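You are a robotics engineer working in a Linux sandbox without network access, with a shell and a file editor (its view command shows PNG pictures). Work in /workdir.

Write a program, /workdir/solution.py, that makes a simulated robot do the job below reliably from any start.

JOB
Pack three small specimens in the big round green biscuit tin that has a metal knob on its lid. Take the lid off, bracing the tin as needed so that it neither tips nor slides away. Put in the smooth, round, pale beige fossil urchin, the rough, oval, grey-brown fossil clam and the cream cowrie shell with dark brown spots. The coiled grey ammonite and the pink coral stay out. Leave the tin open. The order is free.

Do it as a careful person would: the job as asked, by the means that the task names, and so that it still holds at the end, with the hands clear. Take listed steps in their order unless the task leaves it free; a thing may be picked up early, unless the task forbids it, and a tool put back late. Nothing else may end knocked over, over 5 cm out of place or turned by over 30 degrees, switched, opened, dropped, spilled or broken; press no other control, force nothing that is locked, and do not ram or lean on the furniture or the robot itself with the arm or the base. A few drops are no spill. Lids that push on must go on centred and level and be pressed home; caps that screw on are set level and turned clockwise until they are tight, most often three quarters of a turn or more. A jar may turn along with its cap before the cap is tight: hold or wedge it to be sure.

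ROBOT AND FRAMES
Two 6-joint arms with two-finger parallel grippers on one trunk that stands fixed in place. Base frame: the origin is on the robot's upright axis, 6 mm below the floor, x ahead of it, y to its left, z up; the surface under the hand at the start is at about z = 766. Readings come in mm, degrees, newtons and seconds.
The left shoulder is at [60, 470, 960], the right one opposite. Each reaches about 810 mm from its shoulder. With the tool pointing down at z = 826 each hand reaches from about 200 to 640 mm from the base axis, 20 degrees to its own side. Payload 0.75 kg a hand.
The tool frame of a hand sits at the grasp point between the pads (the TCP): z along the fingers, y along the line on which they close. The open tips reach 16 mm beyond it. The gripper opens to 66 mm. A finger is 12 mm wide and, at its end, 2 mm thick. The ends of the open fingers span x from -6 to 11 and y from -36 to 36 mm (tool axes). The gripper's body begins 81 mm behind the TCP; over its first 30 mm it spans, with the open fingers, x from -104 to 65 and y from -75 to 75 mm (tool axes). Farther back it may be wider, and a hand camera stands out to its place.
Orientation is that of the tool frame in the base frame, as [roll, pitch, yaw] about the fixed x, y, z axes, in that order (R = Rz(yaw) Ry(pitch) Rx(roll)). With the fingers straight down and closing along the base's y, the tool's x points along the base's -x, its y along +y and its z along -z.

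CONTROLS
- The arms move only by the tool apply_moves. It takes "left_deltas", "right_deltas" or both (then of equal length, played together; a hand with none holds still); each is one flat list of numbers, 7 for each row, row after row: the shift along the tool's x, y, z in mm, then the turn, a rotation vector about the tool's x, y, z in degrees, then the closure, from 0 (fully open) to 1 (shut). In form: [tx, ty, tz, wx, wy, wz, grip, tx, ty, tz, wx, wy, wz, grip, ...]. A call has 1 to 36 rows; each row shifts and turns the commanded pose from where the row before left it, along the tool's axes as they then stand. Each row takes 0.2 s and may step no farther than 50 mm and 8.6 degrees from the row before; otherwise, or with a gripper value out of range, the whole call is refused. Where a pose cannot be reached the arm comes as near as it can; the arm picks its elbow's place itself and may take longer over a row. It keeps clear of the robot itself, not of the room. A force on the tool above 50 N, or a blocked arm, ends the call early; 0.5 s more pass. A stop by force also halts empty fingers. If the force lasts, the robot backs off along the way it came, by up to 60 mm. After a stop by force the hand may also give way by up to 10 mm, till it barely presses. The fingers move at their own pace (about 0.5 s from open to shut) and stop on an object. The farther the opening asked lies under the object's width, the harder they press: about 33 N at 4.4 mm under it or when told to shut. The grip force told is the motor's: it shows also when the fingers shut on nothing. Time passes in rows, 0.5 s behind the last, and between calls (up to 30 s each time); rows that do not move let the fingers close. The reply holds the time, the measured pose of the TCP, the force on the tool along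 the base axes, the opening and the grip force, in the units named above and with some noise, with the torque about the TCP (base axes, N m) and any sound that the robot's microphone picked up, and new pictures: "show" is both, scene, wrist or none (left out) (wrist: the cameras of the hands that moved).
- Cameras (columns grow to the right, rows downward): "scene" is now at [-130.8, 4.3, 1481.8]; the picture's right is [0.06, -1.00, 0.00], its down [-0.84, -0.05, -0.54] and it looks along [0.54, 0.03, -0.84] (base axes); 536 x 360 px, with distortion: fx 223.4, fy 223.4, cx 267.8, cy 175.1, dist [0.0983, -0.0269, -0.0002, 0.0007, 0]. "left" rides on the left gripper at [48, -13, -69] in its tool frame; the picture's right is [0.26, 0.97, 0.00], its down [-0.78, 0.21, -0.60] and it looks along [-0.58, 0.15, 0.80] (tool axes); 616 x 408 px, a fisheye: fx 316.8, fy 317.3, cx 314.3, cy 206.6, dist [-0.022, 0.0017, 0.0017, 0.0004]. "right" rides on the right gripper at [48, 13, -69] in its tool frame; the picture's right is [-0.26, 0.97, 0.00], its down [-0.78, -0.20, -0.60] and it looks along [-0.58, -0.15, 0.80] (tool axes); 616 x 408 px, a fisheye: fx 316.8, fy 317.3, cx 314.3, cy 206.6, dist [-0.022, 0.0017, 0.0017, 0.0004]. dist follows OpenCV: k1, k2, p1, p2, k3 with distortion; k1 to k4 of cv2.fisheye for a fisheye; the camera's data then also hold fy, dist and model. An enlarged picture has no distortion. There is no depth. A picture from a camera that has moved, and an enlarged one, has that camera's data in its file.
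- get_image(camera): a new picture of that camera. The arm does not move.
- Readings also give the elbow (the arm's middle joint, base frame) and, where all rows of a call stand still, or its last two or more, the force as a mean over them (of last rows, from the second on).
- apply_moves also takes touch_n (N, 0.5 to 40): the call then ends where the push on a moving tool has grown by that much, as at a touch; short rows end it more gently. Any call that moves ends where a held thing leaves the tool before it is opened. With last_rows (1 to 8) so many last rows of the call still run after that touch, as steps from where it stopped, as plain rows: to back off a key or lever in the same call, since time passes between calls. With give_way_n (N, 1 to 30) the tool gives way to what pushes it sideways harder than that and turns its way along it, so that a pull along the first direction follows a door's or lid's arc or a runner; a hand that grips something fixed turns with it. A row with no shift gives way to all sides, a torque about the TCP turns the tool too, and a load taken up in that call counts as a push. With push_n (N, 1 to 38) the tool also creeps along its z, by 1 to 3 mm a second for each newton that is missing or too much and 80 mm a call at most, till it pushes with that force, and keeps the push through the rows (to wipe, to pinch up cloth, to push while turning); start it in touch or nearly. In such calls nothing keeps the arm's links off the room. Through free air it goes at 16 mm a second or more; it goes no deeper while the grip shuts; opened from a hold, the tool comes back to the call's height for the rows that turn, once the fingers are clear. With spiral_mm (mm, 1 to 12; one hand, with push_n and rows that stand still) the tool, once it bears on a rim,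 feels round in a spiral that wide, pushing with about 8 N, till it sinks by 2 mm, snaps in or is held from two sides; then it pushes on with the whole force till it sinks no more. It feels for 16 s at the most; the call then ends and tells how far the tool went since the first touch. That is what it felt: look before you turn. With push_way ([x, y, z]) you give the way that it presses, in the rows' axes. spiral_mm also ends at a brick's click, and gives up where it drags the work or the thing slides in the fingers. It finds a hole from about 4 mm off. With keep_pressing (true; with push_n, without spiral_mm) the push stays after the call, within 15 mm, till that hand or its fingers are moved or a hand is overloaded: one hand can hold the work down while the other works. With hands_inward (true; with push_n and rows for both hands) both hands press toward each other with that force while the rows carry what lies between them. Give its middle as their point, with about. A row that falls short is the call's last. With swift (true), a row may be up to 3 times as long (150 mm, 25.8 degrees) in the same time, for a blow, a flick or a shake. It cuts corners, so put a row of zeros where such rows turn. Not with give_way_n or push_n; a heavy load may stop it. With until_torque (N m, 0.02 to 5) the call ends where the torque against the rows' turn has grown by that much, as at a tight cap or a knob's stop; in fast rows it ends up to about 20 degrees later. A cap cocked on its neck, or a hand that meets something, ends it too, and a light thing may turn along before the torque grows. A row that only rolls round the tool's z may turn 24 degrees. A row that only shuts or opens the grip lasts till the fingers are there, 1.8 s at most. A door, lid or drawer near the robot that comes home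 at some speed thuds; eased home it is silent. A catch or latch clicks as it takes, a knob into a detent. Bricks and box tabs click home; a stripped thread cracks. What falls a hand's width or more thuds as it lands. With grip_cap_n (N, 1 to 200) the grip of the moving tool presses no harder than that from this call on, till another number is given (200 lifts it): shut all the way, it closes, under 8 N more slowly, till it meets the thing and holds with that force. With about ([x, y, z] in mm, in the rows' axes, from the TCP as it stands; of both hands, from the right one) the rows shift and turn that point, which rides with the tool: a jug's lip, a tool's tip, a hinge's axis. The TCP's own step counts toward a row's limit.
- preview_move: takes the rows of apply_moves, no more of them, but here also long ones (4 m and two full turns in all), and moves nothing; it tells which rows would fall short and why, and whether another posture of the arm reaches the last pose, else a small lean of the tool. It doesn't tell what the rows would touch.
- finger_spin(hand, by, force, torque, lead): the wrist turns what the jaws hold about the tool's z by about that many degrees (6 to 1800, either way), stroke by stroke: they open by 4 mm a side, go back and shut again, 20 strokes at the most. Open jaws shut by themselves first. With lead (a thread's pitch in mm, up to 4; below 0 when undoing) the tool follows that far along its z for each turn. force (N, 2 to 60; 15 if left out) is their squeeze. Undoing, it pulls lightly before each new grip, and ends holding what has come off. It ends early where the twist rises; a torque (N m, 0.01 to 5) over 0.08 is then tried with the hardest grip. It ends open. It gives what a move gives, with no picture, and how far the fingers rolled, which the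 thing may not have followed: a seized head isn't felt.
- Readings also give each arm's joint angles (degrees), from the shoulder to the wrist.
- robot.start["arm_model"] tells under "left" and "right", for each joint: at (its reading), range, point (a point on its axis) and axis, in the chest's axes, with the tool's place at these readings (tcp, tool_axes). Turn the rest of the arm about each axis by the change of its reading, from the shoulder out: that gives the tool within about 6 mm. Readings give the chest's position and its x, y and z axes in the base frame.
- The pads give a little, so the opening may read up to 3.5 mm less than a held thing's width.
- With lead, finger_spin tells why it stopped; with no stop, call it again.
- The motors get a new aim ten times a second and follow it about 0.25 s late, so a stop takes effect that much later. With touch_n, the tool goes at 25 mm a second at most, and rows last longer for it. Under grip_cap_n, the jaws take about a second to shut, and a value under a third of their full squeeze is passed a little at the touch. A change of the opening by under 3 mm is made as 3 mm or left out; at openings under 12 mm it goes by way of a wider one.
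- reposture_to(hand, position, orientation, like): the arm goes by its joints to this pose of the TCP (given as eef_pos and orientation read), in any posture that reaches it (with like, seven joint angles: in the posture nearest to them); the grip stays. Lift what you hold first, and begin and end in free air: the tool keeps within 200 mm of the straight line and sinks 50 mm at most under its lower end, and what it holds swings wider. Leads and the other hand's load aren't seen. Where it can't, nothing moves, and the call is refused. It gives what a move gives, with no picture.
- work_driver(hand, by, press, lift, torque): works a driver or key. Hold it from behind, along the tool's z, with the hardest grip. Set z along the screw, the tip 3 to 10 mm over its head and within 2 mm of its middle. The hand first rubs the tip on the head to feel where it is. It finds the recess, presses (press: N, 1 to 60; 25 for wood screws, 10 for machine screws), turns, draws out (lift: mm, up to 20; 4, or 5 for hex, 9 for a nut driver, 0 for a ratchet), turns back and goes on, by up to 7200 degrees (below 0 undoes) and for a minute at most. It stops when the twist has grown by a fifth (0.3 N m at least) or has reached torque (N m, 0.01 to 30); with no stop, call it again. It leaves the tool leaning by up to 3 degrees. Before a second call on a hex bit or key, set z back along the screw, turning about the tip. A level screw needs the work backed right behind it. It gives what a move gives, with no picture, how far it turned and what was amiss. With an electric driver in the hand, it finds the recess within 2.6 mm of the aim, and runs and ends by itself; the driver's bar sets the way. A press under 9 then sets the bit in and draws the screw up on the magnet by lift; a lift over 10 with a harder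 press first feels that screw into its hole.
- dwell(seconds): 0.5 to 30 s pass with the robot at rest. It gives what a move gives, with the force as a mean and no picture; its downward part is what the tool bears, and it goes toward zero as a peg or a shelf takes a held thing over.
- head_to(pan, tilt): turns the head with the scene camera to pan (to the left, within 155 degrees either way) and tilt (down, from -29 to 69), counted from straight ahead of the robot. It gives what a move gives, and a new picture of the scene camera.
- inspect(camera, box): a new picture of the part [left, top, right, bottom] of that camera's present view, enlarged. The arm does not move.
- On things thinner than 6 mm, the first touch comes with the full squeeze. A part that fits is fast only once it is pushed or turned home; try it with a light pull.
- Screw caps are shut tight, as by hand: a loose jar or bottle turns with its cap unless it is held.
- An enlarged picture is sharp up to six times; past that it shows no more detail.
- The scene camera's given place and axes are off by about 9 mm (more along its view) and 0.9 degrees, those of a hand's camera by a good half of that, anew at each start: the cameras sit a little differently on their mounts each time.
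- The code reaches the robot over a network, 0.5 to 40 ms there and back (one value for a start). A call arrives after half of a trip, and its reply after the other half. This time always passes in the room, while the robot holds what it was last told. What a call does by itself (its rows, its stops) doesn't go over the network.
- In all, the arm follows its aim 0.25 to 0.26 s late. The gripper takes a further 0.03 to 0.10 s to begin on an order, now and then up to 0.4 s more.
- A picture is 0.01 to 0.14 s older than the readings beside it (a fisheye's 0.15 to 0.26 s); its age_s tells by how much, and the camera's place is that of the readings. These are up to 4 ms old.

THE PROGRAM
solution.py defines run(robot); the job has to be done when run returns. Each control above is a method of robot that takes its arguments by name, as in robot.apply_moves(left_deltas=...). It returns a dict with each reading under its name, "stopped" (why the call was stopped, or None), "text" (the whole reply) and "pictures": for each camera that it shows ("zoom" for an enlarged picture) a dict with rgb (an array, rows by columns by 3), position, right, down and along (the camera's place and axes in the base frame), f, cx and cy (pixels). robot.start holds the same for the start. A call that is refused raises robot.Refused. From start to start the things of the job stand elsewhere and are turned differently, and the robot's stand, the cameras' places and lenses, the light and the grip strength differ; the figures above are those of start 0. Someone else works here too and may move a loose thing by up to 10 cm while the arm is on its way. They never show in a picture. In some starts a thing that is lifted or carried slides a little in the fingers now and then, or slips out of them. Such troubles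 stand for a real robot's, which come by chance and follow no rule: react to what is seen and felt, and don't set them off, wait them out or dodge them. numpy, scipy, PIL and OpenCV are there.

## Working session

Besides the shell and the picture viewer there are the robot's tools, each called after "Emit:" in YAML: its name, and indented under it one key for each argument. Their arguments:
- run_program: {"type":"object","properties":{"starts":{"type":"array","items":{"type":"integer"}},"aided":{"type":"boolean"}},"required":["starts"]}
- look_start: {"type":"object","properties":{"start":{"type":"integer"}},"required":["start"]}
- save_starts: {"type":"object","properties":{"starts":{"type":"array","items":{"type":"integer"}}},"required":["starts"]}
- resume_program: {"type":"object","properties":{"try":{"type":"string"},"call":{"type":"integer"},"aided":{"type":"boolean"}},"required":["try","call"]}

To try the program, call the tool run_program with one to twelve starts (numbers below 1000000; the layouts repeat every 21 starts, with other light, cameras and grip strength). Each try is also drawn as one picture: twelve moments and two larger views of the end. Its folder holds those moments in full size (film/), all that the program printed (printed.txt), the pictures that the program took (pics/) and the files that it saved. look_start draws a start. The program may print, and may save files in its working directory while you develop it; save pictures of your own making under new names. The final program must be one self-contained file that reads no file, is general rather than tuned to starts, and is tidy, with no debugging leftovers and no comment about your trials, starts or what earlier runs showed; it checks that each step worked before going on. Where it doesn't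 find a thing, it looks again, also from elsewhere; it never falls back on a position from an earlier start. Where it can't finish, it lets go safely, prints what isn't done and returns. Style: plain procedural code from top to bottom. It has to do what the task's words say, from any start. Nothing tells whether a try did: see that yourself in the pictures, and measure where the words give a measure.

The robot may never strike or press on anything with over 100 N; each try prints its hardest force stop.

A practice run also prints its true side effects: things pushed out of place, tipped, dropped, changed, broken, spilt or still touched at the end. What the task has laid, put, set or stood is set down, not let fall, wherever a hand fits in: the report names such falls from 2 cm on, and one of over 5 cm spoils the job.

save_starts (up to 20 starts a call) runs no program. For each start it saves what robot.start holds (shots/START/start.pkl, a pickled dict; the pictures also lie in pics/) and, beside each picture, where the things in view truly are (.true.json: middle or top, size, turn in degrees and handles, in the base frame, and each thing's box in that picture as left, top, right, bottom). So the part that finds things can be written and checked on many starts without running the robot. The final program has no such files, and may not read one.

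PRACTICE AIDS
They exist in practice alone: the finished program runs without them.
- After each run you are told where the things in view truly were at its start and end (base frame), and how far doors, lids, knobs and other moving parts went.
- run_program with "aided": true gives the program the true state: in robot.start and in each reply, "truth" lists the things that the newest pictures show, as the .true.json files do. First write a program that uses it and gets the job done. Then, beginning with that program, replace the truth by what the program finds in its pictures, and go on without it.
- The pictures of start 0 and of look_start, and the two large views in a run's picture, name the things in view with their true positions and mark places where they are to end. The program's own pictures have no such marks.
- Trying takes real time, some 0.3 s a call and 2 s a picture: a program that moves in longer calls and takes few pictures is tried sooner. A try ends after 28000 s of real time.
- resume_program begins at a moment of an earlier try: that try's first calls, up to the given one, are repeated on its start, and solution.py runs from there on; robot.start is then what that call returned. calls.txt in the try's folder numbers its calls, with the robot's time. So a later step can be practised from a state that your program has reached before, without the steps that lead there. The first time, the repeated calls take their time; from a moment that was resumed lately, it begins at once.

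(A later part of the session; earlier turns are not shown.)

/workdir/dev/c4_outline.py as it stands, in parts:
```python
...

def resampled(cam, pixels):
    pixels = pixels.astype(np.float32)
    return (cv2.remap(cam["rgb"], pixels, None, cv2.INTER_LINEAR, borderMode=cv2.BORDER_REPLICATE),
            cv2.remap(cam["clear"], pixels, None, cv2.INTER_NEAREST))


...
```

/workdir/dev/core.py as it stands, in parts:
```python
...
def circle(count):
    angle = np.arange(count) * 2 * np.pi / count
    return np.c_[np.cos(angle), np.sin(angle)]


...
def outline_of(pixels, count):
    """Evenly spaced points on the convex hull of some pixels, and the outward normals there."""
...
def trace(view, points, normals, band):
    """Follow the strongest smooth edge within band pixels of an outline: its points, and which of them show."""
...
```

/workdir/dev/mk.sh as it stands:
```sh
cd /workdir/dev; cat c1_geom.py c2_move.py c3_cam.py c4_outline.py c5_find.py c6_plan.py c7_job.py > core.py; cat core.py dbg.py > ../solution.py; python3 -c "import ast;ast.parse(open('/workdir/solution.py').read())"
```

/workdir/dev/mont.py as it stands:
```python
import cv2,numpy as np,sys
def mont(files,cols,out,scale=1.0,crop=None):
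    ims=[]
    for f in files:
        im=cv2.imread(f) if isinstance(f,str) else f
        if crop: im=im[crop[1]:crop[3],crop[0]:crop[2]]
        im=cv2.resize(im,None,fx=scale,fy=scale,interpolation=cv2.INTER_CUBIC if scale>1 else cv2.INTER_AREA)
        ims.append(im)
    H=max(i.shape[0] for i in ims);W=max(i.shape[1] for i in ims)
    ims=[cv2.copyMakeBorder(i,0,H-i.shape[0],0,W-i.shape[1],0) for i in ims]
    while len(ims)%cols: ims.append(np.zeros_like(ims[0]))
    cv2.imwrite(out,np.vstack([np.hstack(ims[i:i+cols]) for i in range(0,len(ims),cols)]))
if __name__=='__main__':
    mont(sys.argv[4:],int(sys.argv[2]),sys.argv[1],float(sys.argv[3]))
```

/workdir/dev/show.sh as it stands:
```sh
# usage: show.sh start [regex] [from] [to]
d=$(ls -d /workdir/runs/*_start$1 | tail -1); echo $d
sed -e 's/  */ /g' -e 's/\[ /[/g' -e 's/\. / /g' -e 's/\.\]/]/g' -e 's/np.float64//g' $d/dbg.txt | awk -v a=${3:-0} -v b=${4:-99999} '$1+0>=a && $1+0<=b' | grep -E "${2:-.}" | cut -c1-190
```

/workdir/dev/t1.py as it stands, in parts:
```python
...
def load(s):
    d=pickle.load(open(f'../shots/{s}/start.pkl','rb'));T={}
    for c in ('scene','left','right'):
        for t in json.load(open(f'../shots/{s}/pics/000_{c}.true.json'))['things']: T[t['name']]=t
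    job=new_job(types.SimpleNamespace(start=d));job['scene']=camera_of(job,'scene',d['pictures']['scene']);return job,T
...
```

View /workdir/runs/008_start3/film.png

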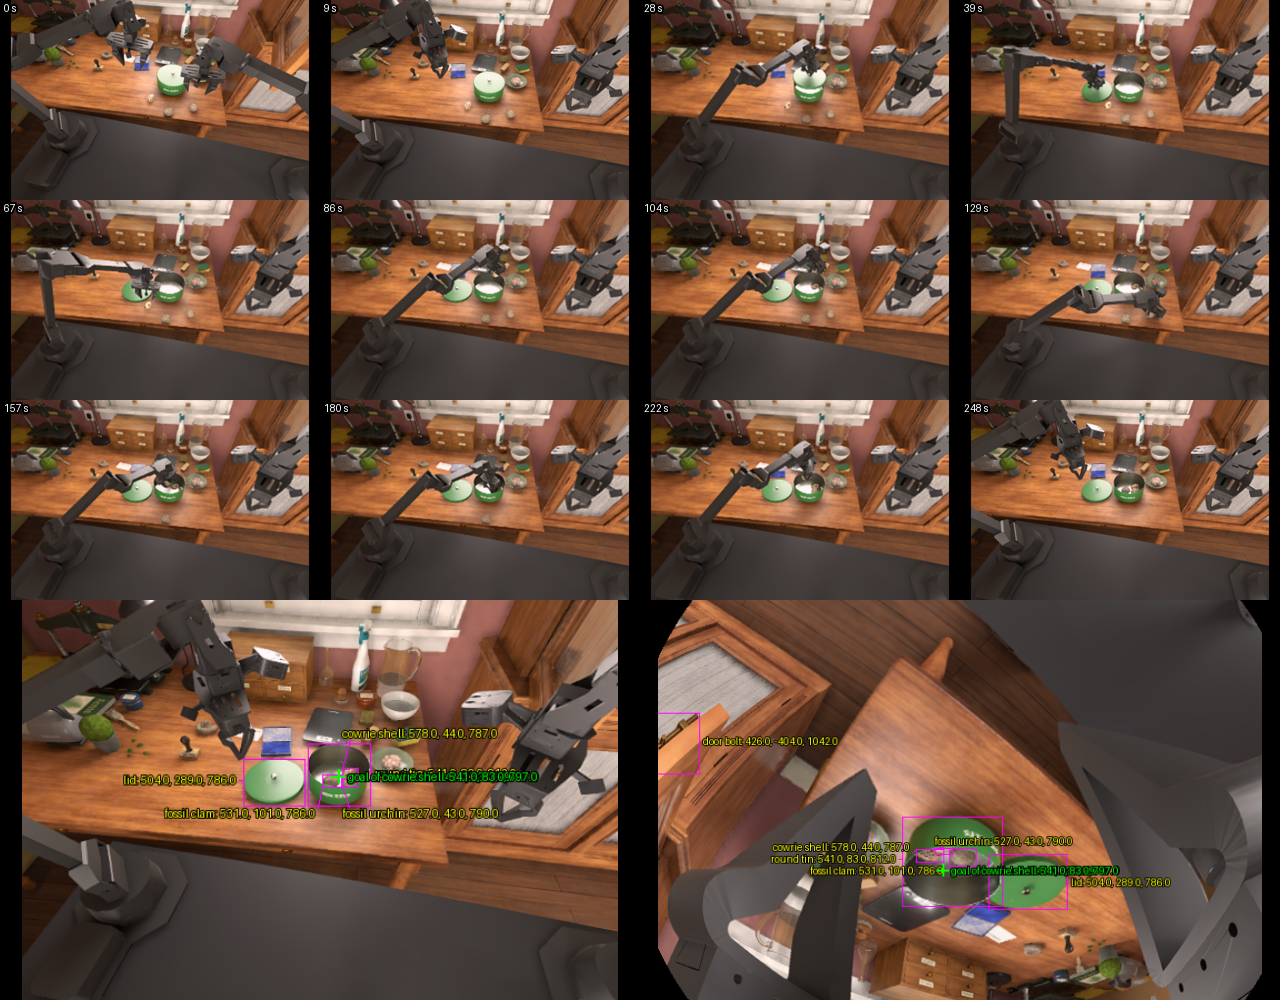

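View /workdir/runs/008_start3/room1.png

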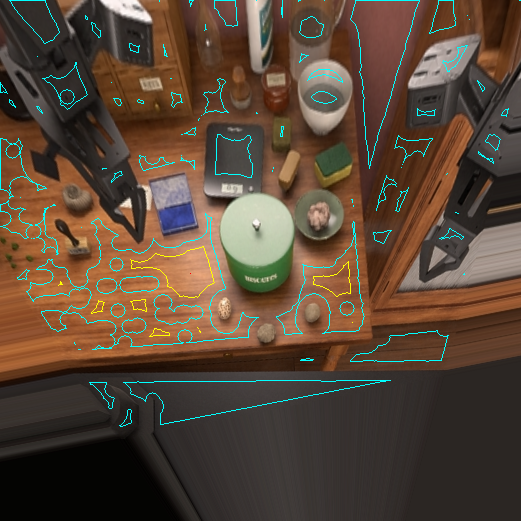

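View /workdir/runs/008_start3/views0.png

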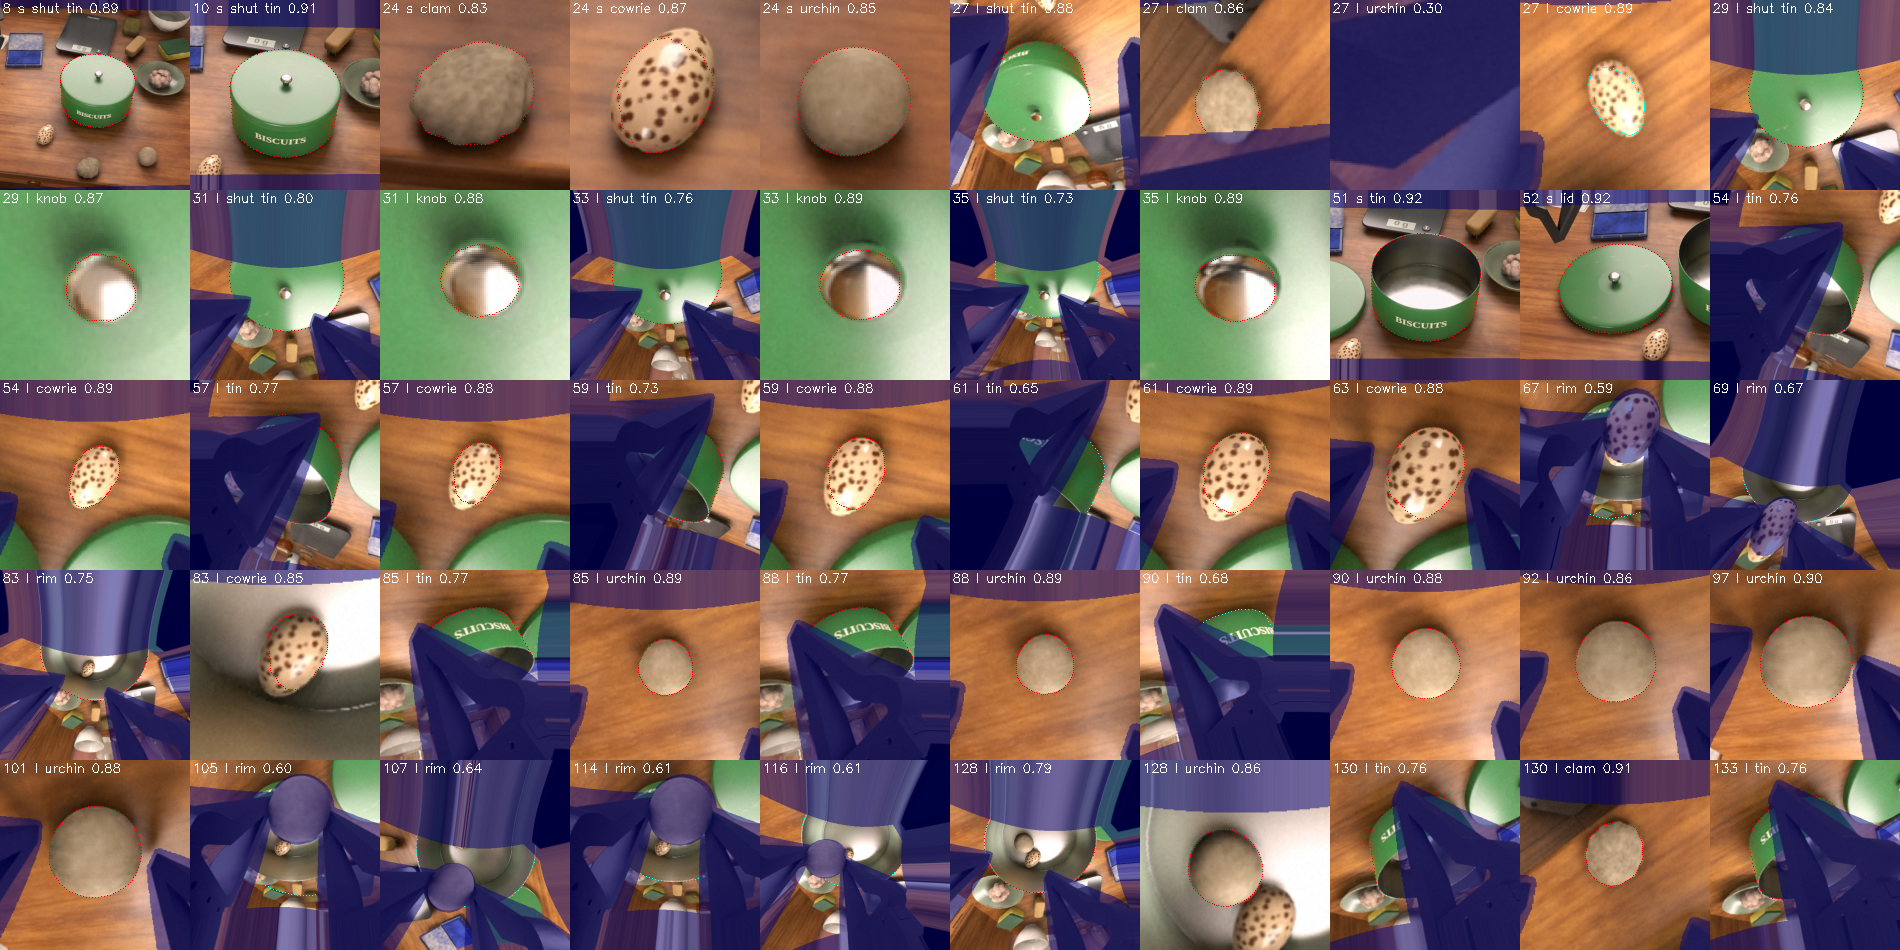

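```bash
cd /workdir; bash dev/show.sh 3 . 0 100
```

```text
/workdir/runs/008_start3
 2 move l t3 [257 244 1150 0 0 0] off [-2 1.8 1.6 0.1 0 0.2] F [11 -11 9] g 66.00 
 3 mount 2.12 [-2.2 5.4 -3.5]
 5 move r t6 [202 -206 1150 0 0 0] off [-1.6 -2.3 2.2 0.4 -0.1 -0.3] F [8 12 8] g 66.00 
 6 mount 1.55 [0.8 1 -3 ]
 8 see scene shut tin OK sc 0.89 vis 1.00 sur 0.7 res 0.27 err [0.8 3.4] r,h [97.1 85.1] desk -7.2
 10 see scene shut tin OK sc 0.91 vis 1.00 sur 0.2 res 0.23 err [0.3 3.6] r,h [97 85.3] desk -7.2
 12 looks [375.9 -67.2] [53.6 46 ] spots 0.00 rough 0.031 [4.889999866485596, -0.6399999856948853, -0.3700000047683716] {'urchin': 4.3, 'clam': 1.8, 'cowrie': 47.5}
 13 looks [315.4 67.1] [58.2 50.3] spots 0.00 rough 0.039 [4.880000114440918, -0.6100000143051147, -0.3700000047683716] {'urchin': 11.6, 'clam': 0.7, 'cowrie': 49.1}
 14 looks [992.2 32.3] [65.8 33.6] spots 0.05 rough 0.145 [3.759999990463257, -2.5899999141693115, -1.6299999952316284] {'urchin': 117.6, 'clam': 94.4, 'cowrie': 14.3}
 15 looks [701.4 209.3] [60.6 30 ] spots 0.04 rough 0.140 [3.4100000858306885, -1.690000057220459, -1.0299999713897705] {'urchin': 134.0, 'clam': 118.0, 'cowrie': 26.2}
 16 looks [385.8 190.4] [54.3 37.7] spots 0.17 rough 0.177 [5.099999904632568, -0.75, -0.49000000953674316] {'urchin': 46.8, 'clam': 33.2, 'cowrie': 2.3}
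 17 looks [737.3 168.9] [62.5 21.9] spots 0.06 rough 0.082 [5.320000171661377, -0.15000000596046448, -0.07000000029802322] {'urchin': 287.1, 'clam': 277.2, 'cowrie': 123.6}
 18 looks [682 479] [70.3 34.5] spots 0.16 rough 0.185 [4.800000190734863, -0.9200000166893005, -0.6499999761581421] {'urchin': 148.5, 'clam': 118.9, 'cowrie': 29.9}
 19 looks [649.6 -90.5] [51.8 49.3] spots 0.08 rough 0.100 [5.010000228881836, -0.5600000023841858, -0.44999998807907104] {'urchin': 19.1, 'clam': 9.3, 'cowrie': 53.0}
 20 looks [671.5 -97.9] [57.1 39.2] spots 0.12 rough 0.129 [5.039999961853027, -0.5699999928474426, -0.4699999988079071] {'urchin': 46.2, 'clam': 31.1, 'cowrie': 6.5}
 21 looks [464.2 -351.6] [60.7 34.6] spots 0.00 rough 0.023 [4.989999771118164, -0.23000000417232513, -0.1899999976158142] {'urchin': 78.1, 'clam': 73.3, 'cowrie': 45.4}
 22 looks [257 -135] [53.1 36.8] spots 0.01 rough 0.033 [4.329999923706055, -1.7000000476837158, -1.0399999618530273] {'urchin': 28.2, 'clam': 28.9, 'cowrie': 27.4}
 24 looks [769.4 11.9] [54.5 41.3] spots 0.02 rough 0.059 [4.889999866485596, -1.0199999809265137, -0.550000011920929] {'urchin': 25.6, 'clam': 18.7, 'cowrie': 27.0}
 24 see scene clam OK sc 0.83 vis 1.00 sur 0.1 res 0.28 err [-0.9 0.2 -6.7] size [0.5 -0.3 -0.1] yaw 4 desk -7.2
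 24 see scene cowrie OK sc 0.87 vis 0.99 sur 0.1 res 0.37 err [-5.9 1.7 -7.6] size [-4.7 -0.3 -0.8] yaw 17 desk -7.2
 24 see scene urchin OK sc 0.85 vis 1.00 sur 0.3 res 0.20 err [0.4 2.1 -6 ] size [2.4 -0.3 1.6] yaw -18 desk -7.3
 25 lid plan ((47.39752928472542), 'left', (12.4152641394442), array([504.7, 297.4])) 109.04 33.33
 26 move l t14 [386 212 1019 0 0 0] off [0.9 -0.3 -9 -0.8 -0.2 -0.6] F [-14 10 -5] g 66.00 
 27 see left shut tin OK sc 0.88 vis 0.83 sur 1.0 res 0.40 err [-1.2 2.8] r,h [96.9 85.4] desk -5.9
 27 see left clam OK sc 0.86 vis 0.76 sur 1.3 res 0.59 err [-3.4 -2 -5.3] size [-0.1 0.2 -0.1] yaw 2 desk -5.7
 27 see left urchin FAIL sc 0.30 vis 0.00 sur 0.0 res 0.00 err [-2.7 0.5 -4.4] size [2.3 -0.5 1.6] yaw -19 desk -5.7
 27 see left cowrie FAIL sc 0.89 vis 1.00 sur 1.3 res 1.30 err [-8.9 -0.6 -6.1] size [-4.9 -0.4 -0.8] yaw 17 desk -5.7
 28 move l t16 [518 102 1001 12 -0 -0] off [0.6 -2.5 -2.8 -0.5 -0.1 0.4] F [-26 21 -12] g 66.00 
 29 see left shut tin OK sc 0.84 vis 0.58 sur 0.6 res 0.41 err [-1 2] r,h [97.1 85.6] desk -6.3
 29 see left knob OK sc 0.87 vis 1.00 sur 0.9 res 0.31 err [1.4 3.4 -4.9] knob [0.1 0.1 15 9.7] desk -6.9
 29 miss 0 [-0.5 6.4 0.9]
 30 move l t18 [534 95 937 12 -0 0] off [-0.6 -0.7 6.5 0.6 0 -0.2] F [-8 5 2] g 66.00 
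 31 see left shut tin OK sc 0.80 vis 0.47 sur 0.6 res 0.62 err [1.7 3.6] r,h [97.5 85.9] desk -6.7
 31 see left knob OK sc 0.88 vis 1.00 sur 0.9 res 0.34 err [1.3 5.3 -5 ] knob [0.1 0.1 15 9.7] desk -6.9
 31 miss 1 [2.9 2.5 7.7]
 32 move l t20 [541 92 898 12 -0 0] off [-0.2 -0.7 1 0.2 0.1 -0 ] F [6 -6 7] g 66.00 | lid [0 -4 29] foot 71 tilt 0
 33 see left shut tin OK sc 0.76 vis 0.38 sur 0.3 res 0.36 err [0.7 5.4] r,h [97.3 86 ] desk -6.2
 33 see left knob OK sc 0.89 vis 1.00 sur 0.8 res 0.40 err [1.5 6.4 -4.5] knob [0.1 0.1 15 9.6] desk -6.7
 33 miss 2 [0.7 1.7 0.4]
 34 move l t22 [545 90 874 12 -0 0] off [-0.6 0.3 0.7 -0.1 0.1 -0.2] F [-2 0 5] g 66.00 | lid [-1 -6 5] foot 71 tilt 0
 35 see left shut tin FAIL sc 0.73 vis 0.33 sur 0.0 res 0.00 err [1.3 6.4] r,h [97.4 86.1] desk -6.7
 35 see left knob OK sc 0.89 vis 1.00 sur 0.6 res 0.23 err [1.7 6.1 -4.4] knob [0.1 0.1 15.2 9.6] desk -6.8
 35 miss 3 [-0.8 0.3 0.4]
 36 grip l 0.00 -> 20.10 27.40
 37 !! None ['heard: pop']
 37 move l t26 [546 90 918 13 -0 -0] off [-0.7 0.1 -3.7 -0.5 -0.2 0.1] F [-30 22 -8] g 20.10 | lid [-1 -6 4] foot 111 tilt 0
 38 move l t28 [546 90 923 13 -0 -0] off [0.3 0.7 -3.3 -0.4 -0.2 0.1] F [31 -23 3] g 20.10 | lid [-1 -7 4] foot 116 tilt 0
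 39 move l t32 [505 297 861 13 -0 -0] off [-2.9 -1.9 -0.5 -0.2 -0.3 0.3] F [0 -1 5] g 20.10 | lid [-1 -6 4] foot 56 tilt 1
 40 move l t33 [505 297 831 13 -0 -0] off [-0.9 0.2 0.6 -0.1 -0.4 -0.2] F [4 -3 6] g 20.10 | lid [-1 -6 4] foot 27 tilt 0
 41 move l t35 [505 297 815 13 -0 -0] off [-1.2 -0.5 -0.2 -0.1 -0.2 0.2] F [1 0 5] g 20.10 | lid [-1 -7 4] foot 11 tilt 0
 42 move l t36 [505 297 809 13 -0 -0] off [-1.2 -1 0.1 -0.1 -0.2 0.1] F [5 -2 5] g 20.10 | lid [-1 -6 4] foot 5 tilt 0
 43 move l t38 [505 297 804 13 -0 -0] off [-2 -1.1 -0.1 -0.2 -0.2 0.1] F [3 -1 5] g 20.10 | lid [-2 -6 4] foot 0 tilt 0
 44 move l t39 [505 297 799 13 -0 -0] off [-0.3 -1.8 3.2 0.3 -0.2 0.6] F [-0 -2 10] g 20.10 | lid [-1 -6 3] foot 0 tilt 0
 45 move l t40 [505 297 795 13 -0 -0] off [-0.1 -1.8 7 0.4 -0.2 0.6] F [-4 1 15] g 20.10 | lid [-1 -6 3] foot 0 tilt 0
 47 grip l 32.10 -> 32.20 0.00
 48 move l t45 [505 296 903 13 -0 0] off [-1.3 1.2 -0.4 -0.2 0.1 0.3] F [-2 0 -10] g 32.20 
 49 grip l 66.00 -> 66.00 0.10
 50 move l t50 [257 244 1150 0 0 0] off [-0.4 2.2 3.6 1 0.2 0.1] F [0 -2 -9] g 66.00 
 51 see scene tin OK sc 0.92 vis 1.00 sur 0.4 res 0.64 err [1.6 7 ] r,h [97.3 85.9] desk -6.9
 52 see scene lid OK sc 0.92 vis 1.00 sur 0.4 res 0.35 err [-0.1 7.2 -6.5] knob [0.1 0.1 15.2 9.6] desk -7.2
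 52 choices [((0.6), 'urchin', 'left'), ((8.5), 'urchin', 'right'), ((1.2), 'clam', 'left'), ((10.0), 'clam', 'right'), ((0.1), 'cowrie', 'left')]
 53 move l t60 [390 193 913 -0 0 46] off [0.4 1.2 -5.1 -0.5 0.1 -0.2] F [-11 8 0] g 66.00 
 54 see left tin OK sc 0.76 vis 0.42 sur 0.4 res 0.65 err [1.1 7.4] r,h [97.5 85.5] desk -7.3
 54 see left cowrie OK sc 0.89 vis 1.00 sur 0.5 res 1.12 err [-4.8 5.5 -7.8] size [-4.4 -0 -0.8] yaw 14 desk -7.4
 54 grasp plan 0.78 59.98
 55 grip l 59.98 -> 60.10 0.00
 56 move l t65 [390 195 913 -0 0 43] off [1 -0.9 1.4 0.4 0.1 -0.3] F [10 -9 -3] g 60.10 
 57 see left tin OK sc 0.77 vis 0.43 sur 0.3 res 0.46 err [1.3 7.8] r,h [97.5 85.5] desk -7.5
 57 see left cowrie OK sc 0.88 vis 1.00 sur 0.7 res 0.77 err [-5 5.4 -7.9] size [-5.4 0.1 -0.7] yaw 14 desk -7.5
 57 miss 0 [1.9 1.4 1.3]
 58 move l t67 [390 195 857 -0 0 43] off [0.1 -0.6 1 -0.2 0.1 -0.2] F [2 -3 6] g 60.10 
 59 see left tin OK sc 0.73 vis 0.39 sur 0.2 res 0.47 err [1.5 7.9] r,h [97.6 85.3] desk -7.6
 59 see left cowrie OK sc 0.88 vis 0.99 sur 0.5 res 0.63 err [-5.4 5.8 -7.8] size [-5.7 0.2 -0.7] yaw 13 desk -7.4
 59 miss 1 [0.4 1.1 1.1]
 60 move l t68 [390 195 818 -0 0 43] off [-0.9 -0.1 0.4 -0.2 0 -0.2] F [-1 1 4] g 60.10 | shell [-3 -6 35] foot 0 tilt 0
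 61 see left tin FAIL sc 0.65 vis 0.24 sur 0.0 res 0.00 err [1.1 7.9] r,h [97.6 85.3] desk -7.4
 61 see left cowrie OK sc 0.89 vis 0.99 sur 0.4 res 0.56 err [-5.8 6 -7.9] size [-5.9 0.3 -0.8] yaw 13 desk -7.6
 61 miss 2 [-0.7 0.3 0.8]
 62 move l t70 [389 195 782 -0 0 43] off [0.8 -1.7 0.7 0.2 0.1 -0.2] F [4 -5 6] g 60.10 | shell [-2 -5 0] foot 0 tilt 0
 63 see left cowrie OK sc 0.88 vis 0.99 sur 0.3 res 0.49 err [-5.8 6.2 -7.9] size [-6 0.4 -0.8] yaw 12 desk -7.5
 63 miss 3 [0.6 1.8 0.6]
 64 grip l 0.00 -> 36.00 27.20
 64 expected ((38.36741484588166), (0.52377018618041))
 65 move l t75 [389 194 902 0 0 43] off [-0.4 2.5 -2.2 -0.3 0.3 0.1] F [-0 1 -10] g 36.00 | shell [-3 -5 1] foot 116 tilt 0
 66 move l t78 [457 159 912 0 0 0] off [0.1 -1.5 -1.9 -0.4 -0.3 0.4] F [-20 13 -4] g 36.00 | shell [-6 -6 1] foot 126 tilt 1
 67 see left rim FAIL sc 0.59 vis 0.18 sur 0.0 res 0.00 err [0.9 8.2] r,h [97.6 85.3] desk -7.5
 67 packing cowrie q 14.68 worth 14.43 [54 -9 -0]
 68 move l t86 [581 51 902 23 0 1] off [0.6 -0.1 0.7 -0.1 0.3 0.2] F [-23 20 -2] g 35.30 | shell [-4 -8 -0] foot 110 tilt 22
 69 see left rim FAIL sc 0.67 vis 0.26 sur 0.0 res 0.00 err [0.9 8.2] r,h [97.6 85.3] desk -7.5
 70 move l t87 [581 51 882 23 0 1] off [0.2 0.4 -1.6 -0.5 0.3 0 ] F [32 -26 1] g 35.30 | shell [-5 -9 1] foot 88 tilt 22
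 71 move l t89 [581 51 817 23 0 1] off [0.4 -0.2 7.4 0.5 -0 -0.2] F [1 -1 5] g 35.30 | shell [-7 -9 0] foot 32 tilt 23
 72 move l t91 [581 51 801 23 0 1] off [0.5 -0 8.6 0.8 -0.3 -0.3] F [7 -6 6] g 35.30 | shell [-7 -8 1] foot 17 tilt 23
 73 move l t93 [581 51 795 23 0 1] off [1.4 -0.3 9.1 1 -0.2 -0.3] F [-27 23 2] g 35.30 | shell [-7 -8 1] foot 11 tilt 23
 74 move l t94 [581 51 790 23 0 1] off [1.1 0.5 8.3 0.6 -0 -0.4] F [-28 23 1] g 35.30 | shell [-7 -9 2] foot 6 tilt 23
 75 move l t96 [581 51 785 23 0 1] off [2 -0.9 10.4 1.1 -0.1 -0.3] F [-22 18 3] g 35.30 | shell [-7 -8 1] foot 2 tilt 24
 76 move l t97 [581 51 781 23 0 1] off [2.2 -1.2 12.3 1.1 0.1 -0.2] F [-22 18 4] g 35.30 | shell [-7 -8 2] foot 0 tilt 24
 77 move l t99 [581 51 777 23 0 1] off [3.3 -2.8 16.3 1.6 0 -0.2] F [-10 8 6] g 35.30 | shell [-7 -9 1] foot 0 tilt 24
 77 over 6.31
 79 grip l 47.30 -> 47.40 0.00
 80 move l t104 [585 47 902 25 0 0] off [1.4 -0.5 8.6 0.7 -0 -0 ] F [-27 20 -4] g 47.40 
 81 grip l 66.00 -> 66.00 0.10
 82 move l t107 [553 73 904 17 0 0] off [-0.1 1.8 0.6 -0.1 -0.1 -0.2] F [10 -8 -4] g 66.00 
 83 see left rim OK sc 0.75 vis 0.38 sur 0.5 res 0.48 err [0.8 8.7] r,h [97.6 85.3] desk -7.5
 83 see left cowrie OK sc 0.85 vis 1.00 sur 1.2 res 0.71 err [1.9 10.1 -12.6] size [-5.7 -0.3 -0.8] yaw 13 desk -8.2
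 83 choices [((0.6), 'urchin', 'left'), ((8.5), 'urchin', 'right'), ((1.2), 'clam', 'left'), ((10.0), 'clam', 'right')]
 84 move l t115 [348 -52 912 12 7 31] off [-1.7 4.1 0.1 0.2 0.4 -0.5] F [-13 26 -6] g 66.00 
 85 see left tin OK sc 0.77 vis 0.44 sur 0.4 res 0.63 err [2.6 5.3] r,h [97.7 85.7] desk -8.4
 85 see left urchin OK sc 0.89 vis 1.00 sur 1.3 res 0.36 err [2 1.9 -7.2] size [2.3 0 1.5] yaw -19 desk -8.4
 85 grasp plan 0.59 66.00
 86 grip l 66.00 -> 66.00 0.10
 87 move l t119 [349 -52 912 12 7 31] off [-1.7 2.6 -6.1 -0.4 0 -0.4] F [-14 26 -4] g 66.00 
 88 see left tin OK sc 0.77 vis 0.43 sur 0.3 res 1.09 err [1.7 4.7] r,h [97.5 86.1] desk -8.5
 88 see left urchin OK sc 0.89 vis 1.00 sur 0.4 res 0.29 err [2.2 1.8 -7.4] size [2.1 0.2 1.5] yaw -18 desk -8.6
 88 miss 0 [-4.5 -1.3 -5.2]
 89 move l t120 [361 -59 858 12 7 30] off [0.2 1.1 -5.8 -0.7 -0.2 -0.2] F [-13 23 2] g 66.00 
 90 see left tin FAIL sc 0.68 vis 0.25 sur 0.0 res 0.00 err [1.6 4.6] r,h [97.5 86.2] desk -8.6
 90 see left urchin OK sc 0.88 vis 1.00 sur 0.4 res 0.29 err [2.2 1.8 -7.3] size [2 0.1 1.4] yaw -18 desk -8.6
 90 miss 1 [-1.9 -0.8 -5.4]
 91 move l t122 [369 -64 819 12 7 30] off [0.8 -0 1.1 0.3 -0 -0.2] F [-13 21 2] g 66.00 | urchin [3 -3 34] foot 0 tilt 0
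 92 see left urchin OK sc 0.86 vis 1.00 sur 0.3 res 0.22 err [2.3 1.7 -7.5] size [2.1 0.1 1.3] yaw -18 desk -8.6
 92 miss 2 [1 -0.3 1.3]
 93 move l t124 [377 -68 785 12 7 29] off [-0.9 1.6 -2.2 0.1 -0.1 -0 ] F [-14 25 4] g 66.00 | urchin [0 -3 -3] foot 0 tilt 0
 94 move l t125 [377 -68 785 12 7 29] off [-0.2 0.3 -2.2 0.1 -0.1 0 ] F [-18 30 3] g 66.00 | urchin [1 -3 -4] foot 0 tilt 0
 95 move l t126 [377 -68 785 12 7 29] off [-0.2 0.3 -2.2 0.1 -0.1 0 ] F [-17 29 4] g 66.00 | urchin [1 -3 -4] foot 0 tilt 0
 96 move l t128 [377 -68 785 12 7 29] off [0.7 -0.4 -2.2 -0.4 0.1 -0.1] F [-18 30 4] g 66.00 | urchin [3 -3 -4] foot 0 tilt 0
 97 see left urchin OK sc 0.90 vis 0.97 sur 0.5 res 0.32 err [2.1 1.9 -7.2] size [2 -0.2 1.6] yaw -18 desk -8.5
 97 miss 3 [0.2 0.1 -3 ]
 98 move l t129 [376 -68 785 12 7 29] off [1.4 -0.5 -2.5 -0.4 0.1 0.2] F [17 -31 -6] g 66.00 | urchin [3 -3 -4] foot 0 tilt 0
 99 move l t131 [376 -68 785 12 7 29] off [1.4 0.5 2.7 -0.1 -0.1 0.2] F [18 -32 -5] g 66.00 | urchin [4 -4 1] foot 0 tilt 0
100 move l t132 [376 -68 785 12 7 29] off [0.6 0.9 1.1 -0.1 -0.1 0.2] F [19 -32 -6] g 66.00 | urchin [3 -4 -0] foot 0 tilt 0
```

```bash
cd /workdir/dev; cat > t3.py <<'E'
import sys, pickle, glob; sys.path.insert(0,'/workdir/dev')
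from core import *
from mont import mont
L=pickle.load(open('/workdir/runs/008_start3/looks.pkl','rb'))
ims=[]
for v in [L[0],L[1],L[4]]:
    for mode in range(4):
        rgb=v['rgb']; k=int(4.5/v['grain'])*2+1
        disc=cv2.getStructuringElement(cv2.MORPH_ELLIPSE,(k,k))
        if mode==1: rgb=cv2.morphologyEx(rgb,cv2.MORPH_CLOSE,disc)
        if mode==2: rgb=cv2.medianBlur(rgb,k)
        if mode==3: rgb=np.maximum(rgb,cv2.medianBlur(rgb,k+4))
        pts=v['edge']; c=pts.mean(0)
        o,n=outline_of(pts,96)
        e,s=trace(dict(v,rgb=rgb),o,n,0.22*24/v['grain'])
        im=cv2.resize(rgb[...,::-1],None,fx=2.5,fy=2.5)
        for p in e: cv2.circle(im,tuple(int(x) for x in (p+.5)*2.5),1,(0,0,255),-1)
        ims.append(cv2.resize(im,(260,260)))
mont(ims,4,'/tmp/a.png',1)
E
python3 t3.py
```

```text
(no output)
```

View /tmp/a.png

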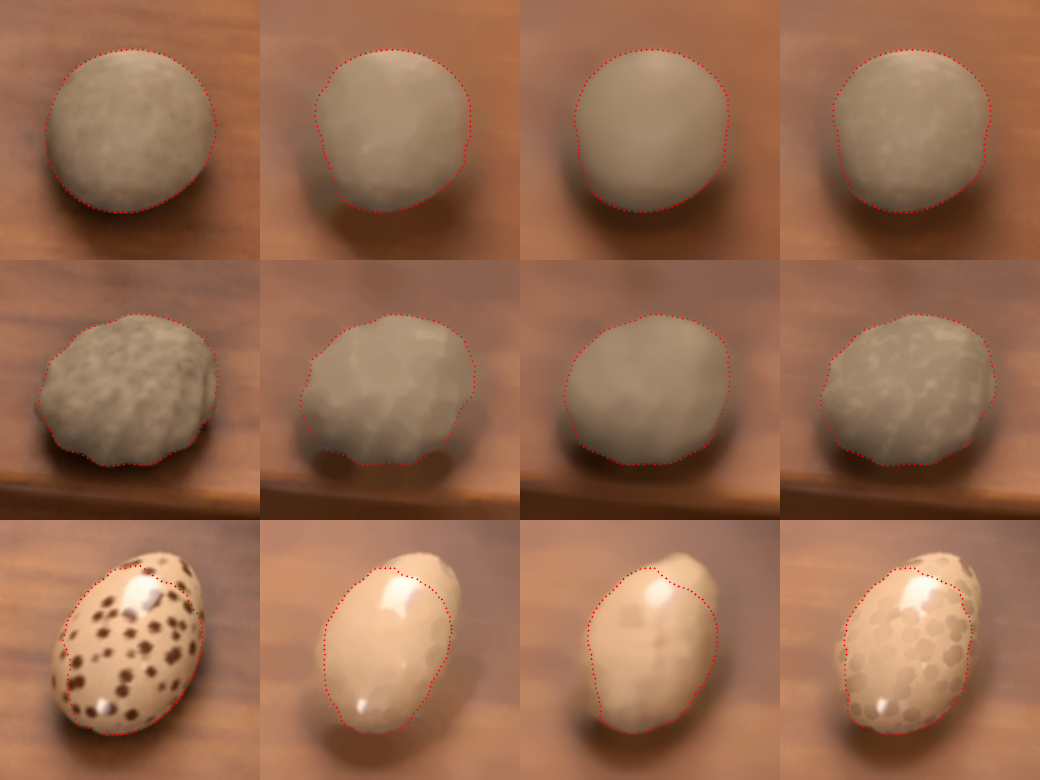

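```bash
cd /workdir/dev; python3 - <<'E'
import re
s=open('c4_outline.py').read()
s=s.replace('''def resampled(cam, pixels):''','''def without_spots(rgb, grain):
    """The picture with small enclosed dark patches filled in; other edges stay where they are."""
    size = 2 * int(4 / grain) + 1
    filled = cv2.dilate(rgb, cv2.getStructuringElement(cv2.MORPH_ELLIPSE, (size, size)))
    for _ in range(4 * size):
        filled = np.maximum(cv2.erode(filled, None), rgb)
    return filled


def resampled(cam, pixels):''')
open('c4_outline.py','w').write(s)
E
bash mk.sh; cat > t3.py <<'E'
import sys, pickle, glob; sys.path.insert(0,'/workdir/dev')
from core import *
from mont import mont
L=pickle.load(open('/workdir/runs/008_start3/looks.pkl','rb'))
ims=[]
for v in [L[0],L[1],L[4]]:
    pts=v['edge']
    for mode in range(3):
        rgb=without_spots(v['rgb'],v['grain'])
        o,n=outline_of(pts,96)
        e,s=trace(dict(v,rgb=rgb),o,n,0.22*24/v['grain']); pts=e
        im=cv2.resize(rgb[...,::-1],None,fx=2.5,fy=2.5)
        for p in e: cv2.circle(im,tuple(int(x) for x in (p+.5)*2.5),1,(0,0,255),-1)
        ims.append(cv2.resize(im,(220,220)))
mont(ims,3,'/tmp/a.png',1)
E
python3 t3.py
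```

```text
(no output)
```

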